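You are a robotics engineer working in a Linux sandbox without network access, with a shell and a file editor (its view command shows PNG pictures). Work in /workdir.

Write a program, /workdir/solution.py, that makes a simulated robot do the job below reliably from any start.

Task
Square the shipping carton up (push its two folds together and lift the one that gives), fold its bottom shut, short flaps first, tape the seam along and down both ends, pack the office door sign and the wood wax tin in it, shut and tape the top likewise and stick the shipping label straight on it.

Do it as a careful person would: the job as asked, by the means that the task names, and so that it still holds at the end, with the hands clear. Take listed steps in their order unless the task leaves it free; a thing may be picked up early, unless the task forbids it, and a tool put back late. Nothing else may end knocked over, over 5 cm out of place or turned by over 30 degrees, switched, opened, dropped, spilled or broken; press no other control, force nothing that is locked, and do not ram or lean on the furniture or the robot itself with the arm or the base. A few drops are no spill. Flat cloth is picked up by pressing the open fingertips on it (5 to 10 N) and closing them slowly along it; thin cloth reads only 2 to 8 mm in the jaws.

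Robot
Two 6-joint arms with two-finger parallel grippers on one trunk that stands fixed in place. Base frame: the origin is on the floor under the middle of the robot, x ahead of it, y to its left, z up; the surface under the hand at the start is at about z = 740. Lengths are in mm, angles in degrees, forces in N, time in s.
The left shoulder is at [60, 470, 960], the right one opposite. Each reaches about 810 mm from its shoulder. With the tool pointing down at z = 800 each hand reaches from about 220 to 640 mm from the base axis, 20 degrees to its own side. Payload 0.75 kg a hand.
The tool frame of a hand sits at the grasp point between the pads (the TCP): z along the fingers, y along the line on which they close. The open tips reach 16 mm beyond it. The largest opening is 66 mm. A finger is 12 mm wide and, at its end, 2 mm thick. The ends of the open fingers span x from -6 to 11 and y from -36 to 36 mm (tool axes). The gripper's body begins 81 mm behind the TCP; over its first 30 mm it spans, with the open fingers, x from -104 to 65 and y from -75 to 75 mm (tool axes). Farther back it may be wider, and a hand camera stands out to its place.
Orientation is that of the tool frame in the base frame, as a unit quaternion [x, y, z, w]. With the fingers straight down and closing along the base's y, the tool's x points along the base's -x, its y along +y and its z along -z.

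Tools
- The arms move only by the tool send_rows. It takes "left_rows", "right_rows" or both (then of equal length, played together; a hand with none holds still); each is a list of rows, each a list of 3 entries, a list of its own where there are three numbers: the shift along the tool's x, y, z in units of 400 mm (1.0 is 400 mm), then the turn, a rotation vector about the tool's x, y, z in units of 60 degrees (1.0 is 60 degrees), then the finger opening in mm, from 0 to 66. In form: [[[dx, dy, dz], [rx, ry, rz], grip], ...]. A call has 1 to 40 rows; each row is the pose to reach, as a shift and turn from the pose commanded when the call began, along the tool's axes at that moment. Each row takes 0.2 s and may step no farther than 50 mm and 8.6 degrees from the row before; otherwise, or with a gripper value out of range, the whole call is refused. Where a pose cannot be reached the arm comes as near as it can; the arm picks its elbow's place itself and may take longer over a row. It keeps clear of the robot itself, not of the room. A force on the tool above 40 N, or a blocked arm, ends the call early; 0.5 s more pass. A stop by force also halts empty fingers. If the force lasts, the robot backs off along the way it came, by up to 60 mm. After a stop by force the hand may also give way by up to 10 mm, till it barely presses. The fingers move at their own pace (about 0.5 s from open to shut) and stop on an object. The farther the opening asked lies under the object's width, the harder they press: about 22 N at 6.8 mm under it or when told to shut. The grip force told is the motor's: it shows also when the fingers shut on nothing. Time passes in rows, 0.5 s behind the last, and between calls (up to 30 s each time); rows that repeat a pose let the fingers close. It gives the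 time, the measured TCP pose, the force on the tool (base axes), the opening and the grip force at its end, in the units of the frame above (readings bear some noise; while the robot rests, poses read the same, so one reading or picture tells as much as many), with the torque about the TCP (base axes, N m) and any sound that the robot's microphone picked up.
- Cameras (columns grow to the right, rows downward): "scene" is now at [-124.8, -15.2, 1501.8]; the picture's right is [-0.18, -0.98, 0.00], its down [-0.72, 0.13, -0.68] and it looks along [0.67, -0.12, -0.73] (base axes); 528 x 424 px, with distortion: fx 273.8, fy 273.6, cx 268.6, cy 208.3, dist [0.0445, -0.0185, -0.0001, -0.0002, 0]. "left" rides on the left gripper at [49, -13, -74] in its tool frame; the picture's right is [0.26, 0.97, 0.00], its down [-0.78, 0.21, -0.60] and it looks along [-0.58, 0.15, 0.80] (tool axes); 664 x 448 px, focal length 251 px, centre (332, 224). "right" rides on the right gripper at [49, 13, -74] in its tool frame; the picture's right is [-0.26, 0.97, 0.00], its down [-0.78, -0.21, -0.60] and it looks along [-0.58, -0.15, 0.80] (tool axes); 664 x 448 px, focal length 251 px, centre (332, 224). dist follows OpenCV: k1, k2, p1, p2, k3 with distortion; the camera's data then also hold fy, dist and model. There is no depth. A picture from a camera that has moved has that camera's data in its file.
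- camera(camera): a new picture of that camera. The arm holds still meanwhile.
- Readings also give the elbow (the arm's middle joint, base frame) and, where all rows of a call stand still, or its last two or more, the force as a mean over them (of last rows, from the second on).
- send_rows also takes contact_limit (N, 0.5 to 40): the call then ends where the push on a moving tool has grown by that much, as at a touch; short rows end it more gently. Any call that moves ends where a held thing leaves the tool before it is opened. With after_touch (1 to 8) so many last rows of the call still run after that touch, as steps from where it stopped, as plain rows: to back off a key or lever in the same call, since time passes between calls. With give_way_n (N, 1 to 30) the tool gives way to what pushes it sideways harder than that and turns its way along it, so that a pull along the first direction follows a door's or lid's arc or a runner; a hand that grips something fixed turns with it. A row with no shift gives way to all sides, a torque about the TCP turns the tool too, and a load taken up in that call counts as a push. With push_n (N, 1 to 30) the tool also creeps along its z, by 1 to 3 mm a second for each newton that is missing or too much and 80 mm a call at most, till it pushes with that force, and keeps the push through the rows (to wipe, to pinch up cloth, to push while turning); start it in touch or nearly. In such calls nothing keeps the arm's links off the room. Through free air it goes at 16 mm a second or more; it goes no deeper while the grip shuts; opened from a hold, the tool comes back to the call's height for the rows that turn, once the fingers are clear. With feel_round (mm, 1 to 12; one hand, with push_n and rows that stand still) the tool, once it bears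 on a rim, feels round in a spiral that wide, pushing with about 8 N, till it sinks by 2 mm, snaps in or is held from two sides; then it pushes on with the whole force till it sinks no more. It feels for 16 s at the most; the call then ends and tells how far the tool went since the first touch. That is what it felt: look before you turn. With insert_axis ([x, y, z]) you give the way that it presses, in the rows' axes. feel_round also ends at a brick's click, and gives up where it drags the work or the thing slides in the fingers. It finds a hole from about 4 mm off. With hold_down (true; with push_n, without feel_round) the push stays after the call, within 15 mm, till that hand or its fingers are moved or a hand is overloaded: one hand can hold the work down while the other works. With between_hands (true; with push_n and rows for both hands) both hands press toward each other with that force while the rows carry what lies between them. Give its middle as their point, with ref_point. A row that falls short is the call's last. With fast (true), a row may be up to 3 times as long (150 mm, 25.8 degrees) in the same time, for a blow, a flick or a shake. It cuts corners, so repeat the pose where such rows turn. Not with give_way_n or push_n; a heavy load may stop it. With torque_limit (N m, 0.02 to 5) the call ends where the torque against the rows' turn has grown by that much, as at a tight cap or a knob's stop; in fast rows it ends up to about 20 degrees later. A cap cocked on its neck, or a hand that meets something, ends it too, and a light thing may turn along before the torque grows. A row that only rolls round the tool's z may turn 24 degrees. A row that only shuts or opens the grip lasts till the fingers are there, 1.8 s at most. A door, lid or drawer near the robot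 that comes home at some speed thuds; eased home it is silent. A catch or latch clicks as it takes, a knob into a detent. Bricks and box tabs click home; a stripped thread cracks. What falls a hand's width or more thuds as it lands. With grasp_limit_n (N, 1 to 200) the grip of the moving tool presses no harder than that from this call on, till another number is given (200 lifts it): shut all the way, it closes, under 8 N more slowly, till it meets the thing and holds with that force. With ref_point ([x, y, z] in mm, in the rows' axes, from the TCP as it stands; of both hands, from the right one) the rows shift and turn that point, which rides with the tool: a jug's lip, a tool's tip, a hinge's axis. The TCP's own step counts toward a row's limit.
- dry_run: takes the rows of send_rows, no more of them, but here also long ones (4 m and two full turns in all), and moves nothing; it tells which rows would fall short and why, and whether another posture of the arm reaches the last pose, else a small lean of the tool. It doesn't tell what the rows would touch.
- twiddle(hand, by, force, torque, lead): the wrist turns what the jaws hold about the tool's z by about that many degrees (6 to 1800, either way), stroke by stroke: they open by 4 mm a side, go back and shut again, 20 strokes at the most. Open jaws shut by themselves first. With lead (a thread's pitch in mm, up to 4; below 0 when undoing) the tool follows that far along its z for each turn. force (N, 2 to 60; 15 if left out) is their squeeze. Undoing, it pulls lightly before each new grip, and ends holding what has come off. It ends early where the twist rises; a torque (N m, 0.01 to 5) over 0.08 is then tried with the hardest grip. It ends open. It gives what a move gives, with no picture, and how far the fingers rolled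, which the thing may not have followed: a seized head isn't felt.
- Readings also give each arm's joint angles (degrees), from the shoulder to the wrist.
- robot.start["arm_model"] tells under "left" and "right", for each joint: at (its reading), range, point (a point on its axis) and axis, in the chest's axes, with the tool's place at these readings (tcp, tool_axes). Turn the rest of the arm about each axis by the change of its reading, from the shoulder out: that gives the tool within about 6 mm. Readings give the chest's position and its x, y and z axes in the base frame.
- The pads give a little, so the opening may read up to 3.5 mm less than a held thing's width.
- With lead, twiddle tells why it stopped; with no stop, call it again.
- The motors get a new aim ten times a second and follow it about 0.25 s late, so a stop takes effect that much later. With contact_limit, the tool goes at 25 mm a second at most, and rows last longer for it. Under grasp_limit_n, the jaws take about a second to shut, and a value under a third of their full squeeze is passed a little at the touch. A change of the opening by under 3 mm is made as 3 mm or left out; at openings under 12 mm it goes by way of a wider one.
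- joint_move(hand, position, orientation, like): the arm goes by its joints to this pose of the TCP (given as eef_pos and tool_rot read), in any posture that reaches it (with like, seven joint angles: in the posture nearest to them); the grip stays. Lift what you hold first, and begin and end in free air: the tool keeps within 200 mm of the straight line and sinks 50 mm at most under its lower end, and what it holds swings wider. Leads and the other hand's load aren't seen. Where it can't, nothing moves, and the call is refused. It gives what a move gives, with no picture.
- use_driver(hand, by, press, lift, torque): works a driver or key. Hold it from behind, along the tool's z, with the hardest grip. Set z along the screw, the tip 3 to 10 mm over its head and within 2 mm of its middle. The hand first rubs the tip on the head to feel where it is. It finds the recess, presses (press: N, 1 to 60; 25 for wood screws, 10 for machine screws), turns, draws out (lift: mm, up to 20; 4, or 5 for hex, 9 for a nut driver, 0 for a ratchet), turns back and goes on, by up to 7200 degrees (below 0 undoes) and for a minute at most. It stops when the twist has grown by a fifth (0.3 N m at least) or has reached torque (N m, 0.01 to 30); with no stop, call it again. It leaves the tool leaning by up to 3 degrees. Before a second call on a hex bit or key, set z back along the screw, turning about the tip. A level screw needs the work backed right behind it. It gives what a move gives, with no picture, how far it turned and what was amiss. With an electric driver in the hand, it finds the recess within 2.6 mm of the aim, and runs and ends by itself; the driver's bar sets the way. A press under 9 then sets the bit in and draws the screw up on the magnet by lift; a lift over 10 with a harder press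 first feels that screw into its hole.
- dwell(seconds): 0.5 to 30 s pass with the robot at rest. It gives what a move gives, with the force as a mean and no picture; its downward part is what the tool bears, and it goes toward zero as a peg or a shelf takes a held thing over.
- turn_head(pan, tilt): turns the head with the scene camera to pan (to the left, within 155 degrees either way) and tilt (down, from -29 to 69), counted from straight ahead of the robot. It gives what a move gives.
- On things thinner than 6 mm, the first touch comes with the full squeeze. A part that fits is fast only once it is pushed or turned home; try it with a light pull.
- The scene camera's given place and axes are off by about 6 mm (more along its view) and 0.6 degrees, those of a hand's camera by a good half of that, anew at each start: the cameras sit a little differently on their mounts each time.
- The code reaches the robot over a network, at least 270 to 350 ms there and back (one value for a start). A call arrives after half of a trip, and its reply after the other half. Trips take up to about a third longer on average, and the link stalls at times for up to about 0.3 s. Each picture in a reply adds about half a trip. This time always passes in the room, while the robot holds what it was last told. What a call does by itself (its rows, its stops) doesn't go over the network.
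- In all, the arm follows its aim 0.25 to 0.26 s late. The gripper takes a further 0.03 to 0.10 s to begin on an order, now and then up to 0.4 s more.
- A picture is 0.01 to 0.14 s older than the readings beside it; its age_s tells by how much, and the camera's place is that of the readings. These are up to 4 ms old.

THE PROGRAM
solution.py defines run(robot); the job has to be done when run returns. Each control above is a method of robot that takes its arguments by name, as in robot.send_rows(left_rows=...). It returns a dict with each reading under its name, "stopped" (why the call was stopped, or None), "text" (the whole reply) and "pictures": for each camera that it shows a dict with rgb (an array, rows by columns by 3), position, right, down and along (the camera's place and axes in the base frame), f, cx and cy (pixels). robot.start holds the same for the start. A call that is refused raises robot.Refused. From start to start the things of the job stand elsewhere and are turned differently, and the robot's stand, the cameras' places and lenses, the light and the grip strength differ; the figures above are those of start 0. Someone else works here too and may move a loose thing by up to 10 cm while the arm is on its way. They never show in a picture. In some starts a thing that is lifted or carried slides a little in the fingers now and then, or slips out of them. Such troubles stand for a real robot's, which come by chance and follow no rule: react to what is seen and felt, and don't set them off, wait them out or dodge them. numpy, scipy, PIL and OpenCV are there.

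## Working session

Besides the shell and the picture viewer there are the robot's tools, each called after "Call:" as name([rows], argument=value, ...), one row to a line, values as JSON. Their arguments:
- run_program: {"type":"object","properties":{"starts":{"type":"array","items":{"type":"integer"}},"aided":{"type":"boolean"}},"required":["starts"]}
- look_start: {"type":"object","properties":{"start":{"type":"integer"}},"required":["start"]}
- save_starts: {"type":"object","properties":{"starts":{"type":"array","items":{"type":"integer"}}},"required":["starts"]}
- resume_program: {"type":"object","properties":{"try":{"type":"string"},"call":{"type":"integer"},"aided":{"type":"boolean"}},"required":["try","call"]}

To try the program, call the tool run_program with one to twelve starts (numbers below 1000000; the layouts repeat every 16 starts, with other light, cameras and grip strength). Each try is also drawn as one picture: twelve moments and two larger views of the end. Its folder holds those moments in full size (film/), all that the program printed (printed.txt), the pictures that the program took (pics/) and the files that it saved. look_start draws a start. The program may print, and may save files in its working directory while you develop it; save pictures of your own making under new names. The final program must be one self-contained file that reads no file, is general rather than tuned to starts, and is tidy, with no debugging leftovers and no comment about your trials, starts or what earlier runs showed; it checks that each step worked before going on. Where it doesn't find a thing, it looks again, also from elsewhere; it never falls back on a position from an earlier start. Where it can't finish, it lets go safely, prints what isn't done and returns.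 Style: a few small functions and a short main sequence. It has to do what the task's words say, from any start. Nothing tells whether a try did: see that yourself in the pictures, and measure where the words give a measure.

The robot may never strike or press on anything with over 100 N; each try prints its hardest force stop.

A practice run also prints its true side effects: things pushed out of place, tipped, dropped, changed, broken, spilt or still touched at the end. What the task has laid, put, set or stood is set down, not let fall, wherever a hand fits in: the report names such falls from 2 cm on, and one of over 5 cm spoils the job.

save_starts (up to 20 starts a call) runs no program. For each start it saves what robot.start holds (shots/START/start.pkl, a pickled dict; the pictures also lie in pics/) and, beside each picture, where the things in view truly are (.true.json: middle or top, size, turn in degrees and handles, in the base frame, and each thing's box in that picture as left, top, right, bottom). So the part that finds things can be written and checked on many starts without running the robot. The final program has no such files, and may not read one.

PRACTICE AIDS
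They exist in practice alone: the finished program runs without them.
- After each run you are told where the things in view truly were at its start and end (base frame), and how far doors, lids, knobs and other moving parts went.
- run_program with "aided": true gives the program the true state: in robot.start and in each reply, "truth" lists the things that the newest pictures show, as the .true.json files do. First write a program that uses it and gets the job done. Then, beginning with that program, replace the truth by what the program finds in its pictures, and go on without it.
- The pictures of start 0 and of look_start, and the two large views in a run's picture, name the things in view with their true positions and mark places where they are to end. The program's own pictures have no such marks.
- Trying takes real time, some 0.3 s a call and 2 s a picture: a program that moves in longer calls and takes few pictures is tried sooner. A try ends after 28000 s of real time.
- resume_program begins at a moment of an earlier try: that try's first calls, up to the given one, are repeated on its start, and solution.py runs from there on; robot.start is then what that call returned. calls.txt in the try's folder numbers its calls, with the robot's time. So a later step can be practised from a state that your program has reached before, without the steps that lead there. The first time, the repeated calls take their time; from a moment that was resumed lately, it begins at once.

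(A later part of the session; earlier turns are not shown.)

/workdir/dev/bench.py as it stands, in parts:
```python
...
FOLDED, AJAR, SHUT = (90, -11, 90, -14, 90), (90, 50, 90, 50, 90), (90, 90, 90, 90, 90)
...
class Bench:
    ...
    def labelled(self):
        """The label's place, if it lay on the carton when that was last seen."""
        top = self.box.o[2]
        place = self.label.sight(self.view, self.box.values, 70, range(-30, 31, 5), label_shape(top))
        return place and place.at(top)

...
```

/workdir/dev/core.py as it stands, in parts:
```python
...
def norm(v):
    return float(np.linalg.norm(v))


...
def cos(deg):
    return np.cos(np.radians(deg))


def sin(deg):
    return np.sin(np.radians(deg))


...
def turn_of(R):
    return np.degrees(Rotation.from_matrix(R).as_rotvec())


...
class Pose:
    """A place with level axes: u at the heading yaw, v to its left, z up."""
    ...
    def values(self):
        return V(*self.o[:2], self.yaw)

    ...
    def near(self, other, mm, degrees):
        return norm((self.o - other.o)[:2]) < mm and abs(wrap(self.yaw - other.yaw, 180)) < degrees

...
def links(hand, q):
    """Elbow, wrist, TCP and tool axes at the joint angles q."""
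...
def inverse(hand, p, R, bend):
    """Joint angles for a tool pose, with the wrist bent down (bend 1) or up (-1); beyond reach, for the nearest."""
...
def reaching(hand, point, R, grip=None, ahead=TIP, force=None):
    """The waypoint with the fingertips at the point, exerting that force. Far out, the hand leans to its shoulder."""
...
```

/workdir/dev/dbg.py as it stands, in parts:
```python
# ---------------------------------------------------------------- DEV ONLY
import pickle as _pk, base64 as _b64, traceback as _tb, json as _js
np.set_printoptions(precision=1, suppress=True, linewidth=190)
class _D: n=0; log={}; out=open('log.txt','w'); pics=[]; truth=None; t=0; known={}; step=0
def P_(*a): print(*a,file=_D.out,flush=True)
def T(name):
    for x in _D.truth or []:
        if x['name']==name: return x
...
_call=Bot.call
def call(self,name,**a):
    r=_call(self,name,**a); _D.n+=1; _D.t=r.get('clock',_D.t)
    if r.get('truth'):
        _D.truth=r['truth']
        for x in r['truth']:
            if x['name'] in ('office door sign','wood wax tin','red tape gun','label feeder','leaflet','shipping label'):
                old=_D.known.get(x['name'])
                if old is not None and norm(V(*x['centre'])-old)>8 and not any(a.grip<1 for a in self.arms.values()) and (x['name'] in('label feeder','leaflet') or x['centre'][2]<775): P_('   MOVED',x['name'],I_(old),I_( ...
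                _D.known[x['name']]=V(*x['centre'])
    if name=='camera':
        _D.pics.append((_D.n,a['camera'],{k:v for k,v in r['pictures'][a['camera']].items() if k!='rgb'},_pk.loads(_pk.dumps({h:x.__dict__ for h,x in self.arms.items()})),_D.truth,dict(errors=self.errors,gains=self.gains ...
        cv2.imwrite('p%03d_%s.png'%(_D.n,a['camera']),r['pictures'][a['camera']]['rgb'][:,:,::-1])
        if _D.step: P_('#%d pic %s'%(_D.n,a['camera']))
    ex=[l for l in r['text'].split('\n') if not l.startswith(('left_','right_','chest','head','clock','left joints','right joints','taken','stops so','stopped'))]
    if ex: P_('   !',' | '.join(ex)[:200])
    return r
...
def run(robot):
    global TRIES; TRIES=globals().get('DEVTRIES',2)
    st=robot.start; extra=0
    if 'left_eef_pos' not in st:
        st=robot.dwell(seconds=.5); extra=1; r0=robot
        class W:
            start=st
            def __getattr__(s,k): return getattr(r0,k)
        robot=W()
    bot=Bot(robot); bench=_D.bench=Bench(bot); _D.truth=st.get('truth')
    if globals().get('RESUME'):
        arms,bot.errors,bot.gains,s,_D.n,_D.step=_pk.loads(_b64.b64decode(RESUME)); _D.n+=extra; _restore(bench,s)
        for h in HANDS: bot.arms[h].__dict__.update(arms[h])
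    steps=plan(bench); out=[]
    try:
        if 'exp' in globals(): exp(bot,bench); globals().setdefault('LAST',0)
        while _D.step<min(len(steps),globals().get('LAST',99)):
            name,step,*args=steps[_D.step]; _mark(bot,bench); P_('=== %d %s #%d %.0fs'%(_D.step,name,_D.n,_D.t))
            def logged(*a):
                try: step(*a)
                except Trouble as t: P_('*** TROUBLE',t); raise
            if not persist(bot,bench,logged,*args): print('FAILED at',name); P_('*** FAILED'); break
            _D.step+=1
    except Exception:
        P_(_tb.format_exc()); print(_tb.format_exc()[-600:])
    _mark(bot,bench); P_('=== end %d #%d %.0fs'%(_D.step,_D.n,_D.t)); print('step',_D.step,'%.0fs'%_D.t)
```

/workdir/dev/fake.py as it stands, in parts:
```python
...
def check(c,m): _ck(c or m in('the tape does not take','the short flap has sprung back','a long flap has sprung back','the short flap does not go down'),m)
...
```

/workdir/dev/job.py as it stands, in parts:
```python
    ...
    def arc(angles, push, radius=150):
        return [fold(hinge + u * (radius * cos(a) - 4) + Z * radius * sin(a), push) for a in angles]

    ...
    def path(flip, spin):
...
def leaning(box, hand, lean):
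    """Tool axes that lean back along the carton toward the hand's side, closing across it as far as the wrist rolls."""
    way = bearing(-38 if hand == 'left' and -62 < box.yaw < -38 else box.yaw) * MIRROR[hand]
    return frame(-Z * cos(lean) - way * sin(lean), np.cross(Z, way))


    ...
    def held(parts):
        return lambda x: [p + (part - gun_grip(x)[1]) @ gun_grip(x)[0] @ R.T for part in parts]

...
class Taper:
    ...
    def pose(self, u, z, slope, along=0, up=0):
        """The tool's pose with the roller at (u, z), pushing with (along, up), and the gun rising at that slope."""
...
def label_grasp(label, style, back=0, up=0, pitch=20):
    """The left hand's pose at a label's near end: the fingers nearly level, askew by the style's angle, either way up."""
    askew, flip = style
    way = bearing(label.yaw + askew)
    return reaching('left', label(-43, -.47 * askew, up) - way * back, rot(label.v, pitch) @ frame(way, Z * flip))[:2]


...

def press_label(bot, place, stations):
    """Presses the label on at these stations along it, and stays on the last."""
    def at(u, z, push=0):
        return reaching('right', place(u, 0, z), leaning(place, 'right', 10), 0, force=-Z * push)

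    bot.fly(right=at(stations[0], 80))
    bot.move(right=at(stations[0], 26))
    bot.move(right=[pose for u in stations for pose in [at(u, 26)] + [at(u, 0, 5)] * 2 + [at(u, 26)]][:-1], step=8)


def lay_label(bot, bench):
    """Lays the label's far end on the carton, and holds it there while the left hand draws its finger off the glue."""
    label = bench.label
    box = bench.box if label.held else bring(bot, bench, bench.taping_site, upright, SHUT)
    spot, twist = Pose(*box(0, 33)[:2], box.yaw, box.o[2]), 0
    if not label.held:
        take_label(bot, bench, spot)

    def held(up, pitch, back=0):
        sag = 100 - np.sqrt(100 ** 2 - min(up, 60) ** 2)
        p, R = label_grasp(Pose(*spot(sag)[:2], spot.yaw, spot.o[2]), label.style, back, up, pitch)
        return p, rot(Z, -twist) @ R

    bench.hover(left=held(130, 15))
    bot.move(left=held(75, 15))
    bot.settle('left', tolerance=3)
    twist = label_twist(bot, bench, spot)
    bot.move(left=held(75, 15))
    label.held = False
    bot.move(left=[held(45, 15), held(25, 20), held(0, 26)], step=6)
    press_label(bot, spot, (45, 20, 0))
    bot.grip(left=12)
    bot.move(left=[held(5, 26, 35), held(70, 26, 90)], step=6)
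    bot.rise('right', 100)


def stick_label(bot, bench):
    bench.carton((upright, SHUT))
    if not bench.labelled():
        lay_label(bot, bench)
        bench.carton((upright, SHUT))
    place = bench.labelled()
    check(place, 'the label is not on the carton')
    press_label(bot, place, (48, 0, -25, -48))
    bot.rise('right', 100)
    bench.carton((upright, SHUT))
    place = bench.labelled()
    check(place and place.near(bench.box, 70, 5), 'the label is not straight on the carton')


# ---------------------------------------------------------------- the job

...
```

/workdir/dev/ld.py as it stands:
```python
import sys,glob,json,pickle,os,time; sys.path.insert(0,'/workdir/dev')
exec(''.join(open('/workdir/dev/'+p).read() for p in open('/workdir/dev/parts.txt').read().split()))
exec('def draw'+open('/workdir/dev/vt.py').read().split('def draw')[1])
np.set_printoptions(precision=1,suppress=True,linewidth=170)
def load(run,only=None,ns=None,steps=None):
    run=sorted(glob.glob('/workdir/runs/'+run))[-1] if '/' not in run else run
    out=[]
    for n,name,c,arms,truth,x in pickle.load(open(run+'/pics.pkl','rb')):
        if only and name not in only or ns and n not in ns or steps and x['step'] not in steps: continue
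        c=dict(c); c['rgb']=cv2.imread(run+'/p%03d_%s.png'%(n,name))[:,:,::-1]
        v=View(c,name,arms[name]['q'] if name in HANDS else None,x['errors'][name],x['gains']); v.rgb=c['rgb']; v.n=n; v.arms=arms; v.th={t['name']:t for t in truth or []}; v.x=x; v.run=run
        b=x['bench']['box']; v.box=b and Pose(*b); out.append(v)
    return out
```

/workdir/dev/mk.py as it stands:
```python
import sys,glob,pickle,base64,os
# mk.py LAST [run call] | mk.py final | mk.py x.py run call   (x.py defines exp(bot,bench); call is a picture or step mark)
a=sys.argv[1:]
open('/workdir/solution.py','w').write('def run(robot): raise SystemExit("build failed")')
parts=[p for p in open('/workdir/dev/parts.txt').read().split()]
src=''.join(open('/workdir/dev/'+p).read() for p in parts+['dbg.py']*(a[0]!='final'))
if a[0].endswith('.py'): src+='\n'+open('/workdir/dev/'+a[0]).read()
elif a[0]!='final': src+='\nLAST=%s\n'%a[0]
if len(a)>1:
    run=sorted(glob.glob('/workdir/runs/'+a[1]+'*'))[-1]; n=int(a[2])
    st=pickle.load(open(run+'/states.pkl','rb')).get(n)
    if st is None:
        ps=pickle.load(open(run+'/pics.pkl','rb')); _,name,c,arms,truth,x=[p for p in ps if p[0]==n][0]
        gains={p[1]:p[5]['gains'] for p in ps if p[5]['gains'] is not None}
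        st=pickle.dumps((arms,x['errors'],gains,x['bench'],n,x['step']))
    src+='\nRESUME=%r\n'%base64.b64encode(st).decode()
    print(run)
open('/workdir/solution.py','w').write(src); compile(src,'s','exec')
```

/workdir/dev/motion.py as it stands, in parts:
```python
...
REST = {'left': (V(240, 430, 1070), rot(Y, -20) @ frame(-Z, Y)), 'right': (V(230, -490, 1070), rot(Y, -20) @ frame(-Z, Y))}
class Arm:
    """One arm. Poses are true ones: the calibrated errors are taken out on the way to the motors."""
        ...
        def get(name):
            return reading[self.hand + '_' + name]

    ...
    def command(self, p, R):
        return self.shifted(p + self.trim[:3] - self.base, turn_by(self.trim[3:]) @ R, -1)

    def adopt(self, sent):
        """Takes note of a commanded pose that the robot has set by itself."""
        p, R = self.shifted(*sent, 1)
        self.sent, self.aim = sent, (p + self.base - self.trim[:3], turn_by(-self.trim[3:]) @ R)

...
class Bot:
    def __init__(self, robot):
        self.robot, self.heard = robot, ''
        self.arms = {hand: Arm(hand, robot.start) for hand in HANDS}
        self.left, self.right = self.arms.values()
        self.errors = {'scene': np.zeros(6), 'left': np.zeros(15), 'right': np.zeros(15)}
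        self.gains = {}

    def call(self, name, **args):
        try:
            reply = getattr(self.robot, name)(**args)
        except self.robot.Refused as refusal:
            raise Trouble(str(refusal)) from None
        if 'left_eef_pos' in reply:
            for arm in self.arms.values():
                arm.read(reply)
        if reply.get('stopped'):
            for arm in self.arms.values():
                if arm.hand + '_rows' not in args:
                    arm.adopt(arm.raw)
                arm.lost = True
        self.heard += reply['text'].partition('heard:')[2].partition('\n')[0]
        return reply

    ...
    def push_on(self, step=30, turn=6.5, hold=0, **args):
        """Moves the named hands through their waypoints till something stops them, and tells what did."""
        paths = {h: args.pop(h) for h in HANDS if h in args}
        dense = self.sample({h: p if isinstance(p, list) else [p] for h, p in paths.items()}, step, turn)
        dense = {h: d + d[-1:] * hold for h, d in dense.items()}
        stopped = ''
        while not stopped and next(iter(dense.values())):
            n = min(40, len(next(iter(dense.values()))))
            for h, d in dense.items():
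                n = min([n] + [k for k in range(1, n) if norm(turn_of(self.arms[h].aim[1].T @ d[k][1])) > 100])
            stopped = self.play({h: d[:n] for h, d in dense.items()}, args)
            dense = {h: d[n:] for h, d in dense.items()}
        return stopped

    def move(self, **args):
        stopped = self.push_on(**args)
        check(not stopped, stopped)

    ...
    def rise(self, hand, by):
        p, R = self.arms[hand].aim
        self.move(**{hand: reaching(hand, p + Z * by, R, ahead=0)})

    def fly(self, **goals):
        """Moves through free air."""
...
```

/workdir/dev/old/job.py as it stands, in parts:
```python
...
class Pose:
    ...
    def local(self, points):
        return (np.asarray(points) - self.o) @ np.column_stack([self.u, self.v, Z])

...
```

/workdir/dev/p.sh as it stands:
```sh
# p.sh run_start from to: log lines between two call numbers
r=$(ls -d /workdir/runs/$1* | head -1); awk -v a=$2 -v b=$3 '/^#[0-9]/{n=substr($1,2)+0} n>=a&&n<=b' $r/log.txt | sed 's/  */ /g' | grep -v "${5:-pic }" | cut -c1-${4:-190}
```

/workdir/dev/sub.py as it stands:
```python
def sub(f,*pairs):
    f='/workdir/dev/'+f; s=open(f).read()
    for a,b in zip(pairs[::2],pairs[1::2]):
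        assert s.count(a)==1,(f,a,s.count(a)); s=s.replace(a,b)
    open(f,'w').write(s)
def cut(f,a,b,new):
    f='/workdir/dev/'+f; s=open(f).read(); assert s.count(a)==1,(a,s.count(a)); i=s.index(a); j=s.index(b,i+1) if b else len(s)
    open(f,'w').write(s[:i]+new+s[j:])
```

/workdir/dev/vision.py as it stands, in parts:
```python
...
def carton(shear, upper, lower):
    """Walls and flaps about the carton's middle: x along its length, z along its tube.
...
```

View /tmp/m.png

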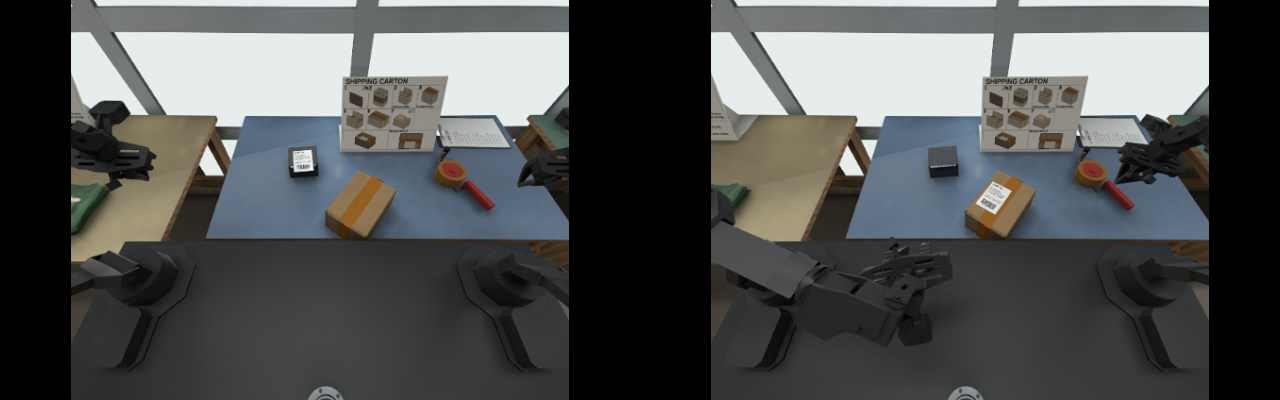

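```bash
cd /workdir/dev; cat > a.py <<'EOF'
from ld import *
for run in '081_start7','081_start1','080_start8':
    vs=load(run,['scene'],None,[18])
    v=[v for v in vs if v.arms['left']['aim'][0][1]<0][-1]; a=v.arms['left']; p,R=a['aim']
    box=v.box; spot=Pose(*box(0,33)[:2],box.yaw,box.o[2])
    st=min(((a_,f) for a_ in range(-45,46,15) for f in (-1,1)),key=lambda s:norm(turn_of(label_grasp(spot,s,0,75,15)[1].T@R)))
    sag=100-np.sqrt(100**2-60**2); pose=label_grasp(Pose(*spot(sag)[:2],spot.yaw,spot.o[2]),st,90,70,26)
    arm=Arm.__new__(Arm); arm.__dict__.update(a); arm.aim=pose; arm.trim=np.zeros(6)
    print(run,st,pose[0],a['offsets'])
    for p,R,_ in ([(*pose,0)]+arm.arc(*REST['left']))[:14:2 if run!='081_start7' else 1]:
        q=inverse('left',*arm.command(p,R),1); print('  ',p,q,'wrist',links('left',q)[1])
EOF
python3 a.py | sed 's/  */ /g'; grep -l "broke the call" ../runs/*/printed.txt
```

```text
081_start7 (0, -1) [238.4 -26. 924. ] [ 1.1 0.2 -0.3 -3.5 -0.9 -2.2]
 [238.4 -26. 924. ] [ 84.6 22.4 109.2 -89.8 45.9 -144.2] wrist [ 97.3 77.8 1015.5]
 [238.4 -9.7 929.2] [ 85.5 20.9 110.4 -86. 49.7 -136.1] wrist [ 90.5 82.8 1020.9]
 [238.5 6.6 934.4] [ 86.3 19.4 111.4 -82.2 53.2 -128.1] wrist [ 84.8 87.4 1026.9]
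 [238.6 22.9 939.7] [ 86.9 17.9 112.2 -78.5 56.6 -120.2] wrist [ 80.4 91.8 1033.4]
 [238.6 39.2 944.9] [ 87.4 16.4 112.9 -74.9 59.8 -112.2] wrist [ 77.1 96. 1040.6]
 [238.7 55.5 950.1] [ 87.7 14.8 113.6 -71.4 62.7 -104.2] wrist [ 75.1 100.4 1048.3]
 [238.7 71.7 955.3] [ 87.7 13.2 114.2 -68. 65.5 -96.3] wrist [ 74.4 105. 1056.5]
 [238.8 88. 960.5] [ 87.7 11.4 114.8 -64.8 68. -88.3] wrist [ 74.7 110. 1065.2]
 [238.8 104.3 965.7] [ 87.4 9.5 115.4 -61.6 70.3 -80.4] wrist [ 76.2 115.6 1074.3]
 [238.9 120.6 970.9] [ 86.9 7.5 116.1 -58.5 72.4 -72.5] wrist [ 78.7 121.9 1083.8]
 [239. 136.9 976.2] [ 86.3 5.3 116.8 -55.6 74.2 -64.6] wrist [ 82.1 129. 1093.6]
 [239. 153.2 981.4] [ 85.5 3. 117.5 -52.7 75.9 -56.9] wrist [ 86.3 136.9 1103.7]
 [239.1 169.5 986.6] [ 84.5 0.6 118.4 -49.9 77.4 -49.2] wrist [ 91.3 146. 1114.1]
 [239.1 185.7 991.8] [ 83.3 -2. 119.3 -47.3 78.6 -41.6] wrist [ 96.8 156. 1124.6]
081_start1 (0, -1) [255.8 -10. 924. ] [-0.3 0.1 0. -0.6 3.2 -3.3]
 [255.8 -10. 924. ] [ 83.4 19.9 113.7 -98.8 38.5 -139.1] wrist [ 103.5 96.8 1014.4]
 [254.6 22.6 934.8] [ 85.7 17.2 116. -90.3 46.8 -122.6] wrist [ 87.1 106.3 1023.8]
 [253.4 55.2 945.6] [ 87.4 14.4 117.3 -82.1 54.1 -106.2] wrist [ 76.1 113.7 1036.1]
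 [252.3 87.8 956.5] [ 88.3 11.4 118.2 -74.4 60.5 -89.9] wrist [ 70.6 120.9 1051.4]
 [251.1 120.4 967.3] [ 88.2 7.9 118.9 -67.2 65.9 -73.6] wrist [ 70.6 129.4 1069.2]
 [249.9 153. 978.1] [ 87.3 3.8 119.8 -60.5 70.3 -57.5] wrist [ 75.4 140.8 1089.2]
 [248.8 185.6 988.9] [ 85.6 -1. 121. -54.3 73.8 -41.7] wrist [ 84.2 156.2 1110.9]
080_start8 (15, -1) [256.5 -61. 923.8] [-0.4 -0.5 0.3 2.2 -2.7 1. ]
 [256.5 -61. 923.8] [ 86.9 34. 89.9 -82.7 58.9 -163. ] wrist [ 85.5 4.3 1007.9]
 [255.4 -29.3 933.2] [ 87.4 30.5 92.8 -77.3 63.9 -147.6] wrist [ 80.8 15.8 1023.4]
 [254.4 2.4 942.6] [ 87.5 26.9 95.5 -72. 68.2 -132.2] wrist [ 79.4 28.1 1039.8]
 [253.3 34.1 952.1] [ 87.2 23. 98.3 -66.9 72. -116.8] wrist [ 81. 41.7 1057.1]
 [252.3 65.7 961.5] [ 86.5 18.8 101.1 -62. 75. -101.4] wrist [ 85.4 57.3 1075.1]
 [251.2 97.4 970.9] [ 85.4 14.3 104.1 -57.3 77.4 -86.1] wrist [ 92. 75.2 1093.5]
 [250.1 129.1 980.4] [ 83.8 9.4 107.2 -52.8 79.3 -71. ] wrist [ 100.4 95.8 1112.1]
../runs/081_start7/printed.txt
```

```bash
cd /workdir/dev; cat > e.py <<'EOF'
from sub import sub,cut
sub('motion.py','''        except self.robot.Refused as refusal:
            raise''','''        except self.robot.Refused as refusal:
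            if name == 'send_rows':
                self.call('dwell', seconds=.5)
                for arm in self.arms.values():
                    arm.adopt(arm.raw)
                    arm.lost = True
            raise''')
EOF
python3 e.py; for r in 081_start1 080_start15 080_start8; do tail -1 ../runs/$r/log.txt; done; python3 mk.py 99 081_start7 515
```

```text
=== end 19 #582 1446s
=== end 19 #536 1281s
=== end 19 #597 1454s
/workdir/runs/081_start7
```

Call:
resume_program(try="081_start7", call=515, aided=true)

```text
start 7: the program ran to its end; ended at 1412 s after 52 calls; force stops 0; side effects: none; picture: runs/089_start7/film.png
truly, at the start (base frame, mm): shipping carton middle [388.0, -162.0, 742.0], turned -87.0 degrees; office door sign middle [330.0, 81.0, 752.0], turned 8.0 degrees; shipping carton inside top [343.0, -164.0, 818.0], turned -87.0 degrees; wood wax tin middle [567.0, 235.0, 753.0], turned -64.0 degrees; shipping label middle [536.0, 91.0, 815.0], turned -84.0 degrees; shipping carton left bottom flap middle [301.0, -131.0, 748.0], turned to 0.0 degrees (shut 90.0, open 0.0); shipping carton left wall middle [386.0, -127.0, 748.0], turned to 2.0 degrees (shut 90.0, open 0.0); shipping carton front bottom flap middle [299.0, -166.0, 742.0], turned to 0.0 degrees (shut 90.0, open 0.0); shipping carton left top flap middle [471.0, -123.0, 748.0], turned to 0.0 degrees (shut 90.0, open 0.0); label feeder middle [561.0, 94.0, 777.0], turned -84.0 degrees; shipping carton front top flap middle [476.0, -158.0, 742.0], turned to 0.0 degrees (shut 90.0, open 0.0); shipping carton back bottom flap middle [306.0, -316.0, 751.0], turned to 0.0 degrees (shut 90.0, open 0.0); shipping carton back wall middle [394.0, -312.0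, 751.0], turned to 178.0 degrees (shut 90.0, open 0.0); shipping carton back top flap middle [483.0, -308.0, 751.0], turned to 0.0 degrees (shut 90.0, open 0.0)
truly, at the end (base frame, mm): shipping carton middle [276.0, -185.0, 792.0], turned 145.0 degrees; shipping label middle [333.0, -97.0, 845.0], turned -125.0 degrees; red tape gun middle [473.0, -527.0, 769.0], turned 23.0 degrees; shipping carton front top flap middle [298.0, -154.0, 843.0], turned to 90.4 degrees (shut 90.0, open 0.0); shipping carton left top flap middle [384.0, -165.0, 839.0], turned to 90.7 degrees (shut 90.0, open 0.0)
truly, parts that move: shipping carton left bottom flap turns from 90 (shut) to 0 (open) degrees: 0 at the start, -0.8 to 144.3 on the way, 89.7 at the end; shipping carton left wall turns from 90 (shut) to 0 (open) degrees: 2 at the start, 2 to 135 on the way, 92 at the end; shipping carton front bottom flap turns from 90 (shut) to 0 (open) degrees: 0 at the start, -21.3 to 90.3 on the way, 90 at the end; shipping carton left top flap turns from 90 (shut) to 0 (open) degrees: 0 at the start, 0 to 149.6 on the way, 90.7 at the end; shipping carton front top flap turns from 90 (shut) to 0 (open) degrees: 0 at the start, -22.3 to 90.6 on the way, 90.4 at the end; shipping carton back bottom flap turns from 90 (shut) to 0 (open) degrees: 0 at the start, -21.6 to 90.3 on the way, 90 at the end; shipping carton back wall turns from 90 (shut) to 0 (open) degrees: 178 at the start, 45 to 178 on the way, 88 at the end; shipping carton back top flap turns from 90 (shut) to 0 (open) degrees: 0 at the start, -24.4 to 90.4 on the way, 90.4 at the end
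Trouble: the controller broke the call off; the robot may have moved
On the way out: the controller broke the call off; the robot may have moved
Trouble: the controller broke the call off; the robot may have moved
FAILED at stick the label on
step 18 1411s
```

```bash
cd /workdir/dev; sh p.sh 089_start7 540 600 170 | sed 's/ [lrBf][bt]f=[-0-9]*//g; s/ lw=[0-9]*//; s/ t90//; s/ C\[.*//'; tail -28 ../runs/089_start7/calls.txt | paste -sd' '; ls ../runs/089_start7
```

```text
#540 1349s lay_label L[293 -68 868] e[-4 -3 14] F[-1 2 0] w0
#541 1353s press_label R[383 -131 933] e[-1 -7 -9] F[-2 -3 0] w0
#542 1354s press_label R[386 -128 886] e[2 -4 -3] F[1 0 1] w0
#543 1362s press_label R[347 -102 863] e[2 -1 6] F[-2 -4 15] w0
#544 1364s lay_label L[293 -67 864] e[-3 -2 10] F[0 2 0] w12
#545 1369s lay_label L[239 -31 931] e[0 -5 7] F[1 -4 -3] w12
#546 1370s lay_label R[343 -105 937] e[-2 -4 -20] F[0 0 -2] w0
*** TROUBLE the controller broke the call off; the robot may have moved
#548 1377s back_off L[239 70 963] e[0 -1 0] F[0 2 1] w30
#549 1380s back_off L[216 73 1021] e[3 -2 -9] F[1 -1 -2] w30
#550 1381s back_off R[301 -248 993] e[1 2 0] F[-1 0 0] w30
#551 1383s back_off R[299 -250 1038] e[-1 3 -5] F[-1 -1 -2] w30
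*** TROUBLE the controller broke the call off; the robot may have moved
#558 1401s back_off L[234 359 1056] e[0 0 0] F[0 0 0] w30
#559 1402s back_off L[225 357 1102] e[0 2 -3] F[0 1 -2] w30
#560 1404s back_off R[230 -491 1068] e[0 0 0] F[0 1 0] w30
#561 1406s back_off R[219 -491 1113] e[-1 0 -3] F[0 0 -2] w30
#564 1411s withdraw L[240 428 1069] e[0 -2 -1] F[1 0 3] w30 R[230 -491 1068] e[0 -1 -2] F[1 -1 2] w30
*** FAILED
=== end 18 #564 1411s
537 1343.7 s send_rows 538 1344.1 s camera 539 1345.4 s send_rows 540 1349.1 s send_rows 541 1353.0 s send_rows 542 1354.3 s send_rows 543 1362.4 s send_rows 544 1364.0 s send_rows 545 1368.8 s send_rows 546 1370.4 s send_rows 547 1375.5 s dwell 548 1377.2 s send_rows 549 1379.5 s send_rows 550 1381.1 s send_rows 551 1383.0 s send_rows 552 1384.1 s joint_move 553 1385.2 s joint_move 554 1391.2 s dwell 555 1392.3 s joint_move 556 1393.4 s joint_move 557 1399.2 s dwell 558 1400.7 s send_rows 559 1402.5 s send_rows 560 1404.0 s send_rows 561 1405.9 s send_rows 562 1407.0 s joint_move 563 1408.1 s joint_move 564 1411.4 s send_rows
calls.txt
film
film.png
log.txt
p516_scene.png
p517_scene.png
p518_scene.png
p522_left.png
p533_scene.png
p538_scene.png
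pics
pics.pkl
printed.txt
solution.py
states.pkl
```

```bash
cd /workdir/runs; for r in 089_start7 081_start7 081_start1 080_start15 080_start8; do echo $r; ls -l --time-style=+%H:%M:%S $r/solution.py $r/log.txt $r/film.png $r/p002* $(ls $r/p5*.png | tail -6) 2>/dev/null| awk '{n=split($7,a,"/"); printf "%s %s; ", a[n], $6}'; echo; done; for r in 07[89]* 08*; do echo -n "$r $(date -r $r/film.png +%H:%M); "; done; python3 - <<'EOF'
import cv2,numpy as np
a=cv2.imread('/workdir/runs/089_start7/film.png'); print(a.shape)
h,w=a.shape[:2]; cv2.imwrite('/tmp/m.png',a[int(h*.58):])
EOF
```

```text
089_start7
film.png 00:00:00; log.txt 02:06:01; p516_scene.png 00:31:59; p517_scene.png 00:32:01; p518_scene.png 00:32:03; p522_left.png 00:32:21; p533_scene.png 00:32:52; p538_scene.png 00:33:01; solution.py 23:59:45; 
081_start7
film.png 00:00:00; log.txt 22:27:21; p002_left.png 21:03:53; p516_scene.png 21:35:05; p517_scene.png 21:35:07; p518_scene.png 21:35:09; p522_left.png 21:35:25; p533_scene.png 21:35:56; p538_scene.png 21:36:05; solution.py 21:03:49; 
081_start1
film.png 00:00:00; log.txt 21:38:31; p002_left.png 21:04:25; p543_scene.png 21:34:33; p547_left.png 21:34:48; p558_scene.png 21:35:17; p563_scene.png 21:35:26; p575_scene.png 21:37:44; p582_scene.png 21:38:31; solution.py 21:04:21; 
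080_start15
film.png 00:00:00; log.txt 20:44:53; p002_left.png 20:14:01; p510_left.png 20:43:00; p512_scene.png 20:43:07; p513_left.png 20:43:09; p524_scene.png 20:43:56; p534_scene.png 20:44:44; p536_left.png 20:44:53; solution.py 20:13:57; 
080_start8
film.png 00:00:00; log.txt 20:52:08; p002_left.png 20:14:00; p571_left.png 20:46:40; p573_scene.png 20:46:48; p574_left.png 20:46:50; p585_scene.png 20:47:43; p595_scene.png 20:52:02; p597_left.png 20:52:08; solution.py 20:13:57; 
078_start13 00:00; 079_start0 00:00; 079_start10 00:00; 079_start13 00:00; 079_start15 00:00; 079_start8 00:00; 080_start0 00:00; 080_start13 00:00; 080_start15 00:00; 080_start8 00:00; 081_start1 00:00; 081_start13 00:00; 081_start14 00:00; 081_start2 00:00; 081_start3 00:00; 081_start5 00:00; 081_start6 00:00; 081_start7 00:00; 082_start6 00:00; 083_start6 00:00; 084_start6 00:00; 085_start6 00:00; 086_start3 00:00; 087_start3 00:00; 088_start13 00:00; 089_start7 00:00; (1000, 1280, 3)
```

View /tmp/m.png

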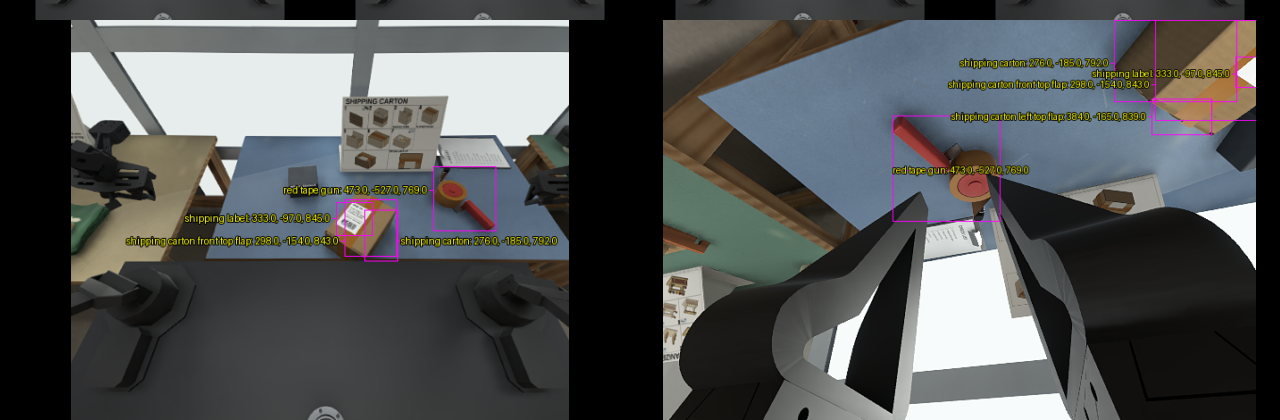

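```bash
cd /workdir/dev; cat > a.py <<'EOF'
import glob,pickle,os,numpy as np
for run in sorted(glob.glob('/workdir/runs/*')):
    if not os.path.exists(run+'/pics.pkl'): continue
    try: ps=pickle.load(open(run+'/pics.pkl','rb'))
    except Exception: continue
    for p in ps[::-1][:3]:
        th={t['name']:t for t in p[4] or []}; l=th.get('shipping label'); c=th.get('shipping carton front top flap')
        if l and c and abs(l['centre'][2]-845)<4 and c.get('now',0)>85:
            a=np.radians(th['shipping carton']['yaw']+180); u=np.array([np.cos(a),np.sin(a)]); v=np.array([-u[1],u[0]])
            d=np.array(l['centre'][:2])-c['centre'][:2]; vv=d@v
            pics=sorted(glob.glob(run+'/p[0-9]*png'),key=os.path.getmtime); ts=[os.path.getmtime(f) for f in pics]
            print(run[-11:],'u %.0f v %.0f'%(d@u,vv-37.5*np.sign(vv) if abs(vv)>40 else vv+37.5),l['centre'][2],'gaps',np.diff(ts)[-5:].round()); break
EOF
python3 a.py; grep -o '"name": "shipping label[^}]*}' ../start0/pics/000_scene.true.json 2>/dev/null | head -2; ls ../start0/pics
```

```text
080_start15 u -18 v 33 845.0 gaps [ 8.  2. 46. 48.  9.]
/080_start8 u -9 v 30 845.0 gaps [  8.   2.  53. 260.   5.]
/081_start1 u 2 v 33 845.0 gaps [ 15.  29.   9. 138.  47.]
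000_left.json
000_left.png
000_right.json
000_right.png
000_scene.json
000_scene.png
```

```bash
cd /workdir/dev; cat > e.py <<'EOF'
from sub import sub,cut
cut('job.py','def press_label','def lay_label','''def press_label(bot, place, stations):
    """Presses the label on at these stations along it, and stays on the last."""
    def at(u, z, push=0):
        return reaching('right', place(u, 0, z), leaning(place, 'right', 10), 0, force=-Z * push)

    if place.local(bot.right.tip)[2] > 40:
        bot.fly(right=at(stations[0], 80))
    for u in stations:
        bot.move(right=at(place.local(bot.right.tip)[0], 26), step=15)
        bot.move(right=[at(u, 26), at(u, 0, 5)], step=8, hold=1)


''')
sub('job.py',"box(0, 33)","box(0, 36)",
'''    bot.move(left=[held(5, 26, 35), held(70, 26, 90)], step=6)
    bot.rise('right', 100)
''','''    bot.move(left=held(5, 26, 35), step=6)
    bot.move(left=held(80, 26, 110), step=15)
    press_label(bot, spot, (-24, -46))
''')
cut('job.py','def stick_label','# ---------------------------------------------------------------- the job','''def stick_label(bot, bench):
    bench.carton((upright, SHUT))
    place = bench.labelled()
    if place:
        press_label(bot, place, (46, 0, -24, -46))
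    else:
        lay_label(bot, bench)
    bot.rise('right', 100)
    bench.carton((upright, SHUT))
    place = bench.labelled()
    check(place and place.near(bench.box, 70, 5), 'the label is not straight on the carton')


''')
sub('motion.py',"self.robot, self.heard = robot, ''","self.robot, self.heard, self.most_rows = robot, '', 40",
'''            if name == 'send_rows':
                self.call('dwell', seconds=.5)
''','''            if name == 'send_rows':
                self.most_rows = 8
                self.call('dwell', seconds=.5)
''',"n = min(40, len(","n = min(self.most_rows, len(")
sub('dbg.py',"    r=_call(self,name,**a); _D.n+=1;","""    t0=_tm.time()
    try: r=_call(self,name,**a)
    finally:
        t0=_tm.time()-t0
        if t0>25: P_('   SLOW %.0f s real'%t0)
        if t0>200: raise RuntimeError('slow simulator')
    _D.n+=1;""","import pickle as _pk,","import time as _tm, pickle as _pk,","'DEVTRIES',2","'DEVTRIES',3")
sub('fake.py',"box(0,33)","box(0,36)")
EOF
python3 e.py; sh fk.sh | cut -c1-200; python3 mk.py 99
```

```text
0 edge 236.0  1276s set_down:l=3(straight@757)
1 edge 244.0  1266s set_down:l=3(straight@757)
2 edge 226.0  1284s set_down:l=3(straight@757)
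3 edge 274.0  1279s pick_up:l=4(q1+@761) set_down:l=3(straight@758)
4 edge 236.0  1270s set_down:l=3(straight@757)
5 edge 272.0  1279s set_down:l=3(straight@757)
6 edge 320.0  1286s pick_up:l=4(q1+@760) set_down:l=3(straight@757)
7 edge 234.0  1269s set_down:l=3(straight@757)
8 edge 288.0  1260s set_down:l=3(straight@757) take_gun:r=4(straight@792)
9 edge 226.0  1268s set_down:l=3(straight@757)
10 edge 298.0  1277s set_down:l=3(straight@758)
11 edge 230.0  1244s 
12 edge 232.0  1266s set_down:l=3(straight@758)
13 edge 328.0  1272s set_down:l=3(straight@757) hold_aside:l=3(q1+@812)
14 edge 222.0  1274s set_down:l=3(straight@758)
15 edge 224.0  1269s set_down:l=3(straight@757)
```

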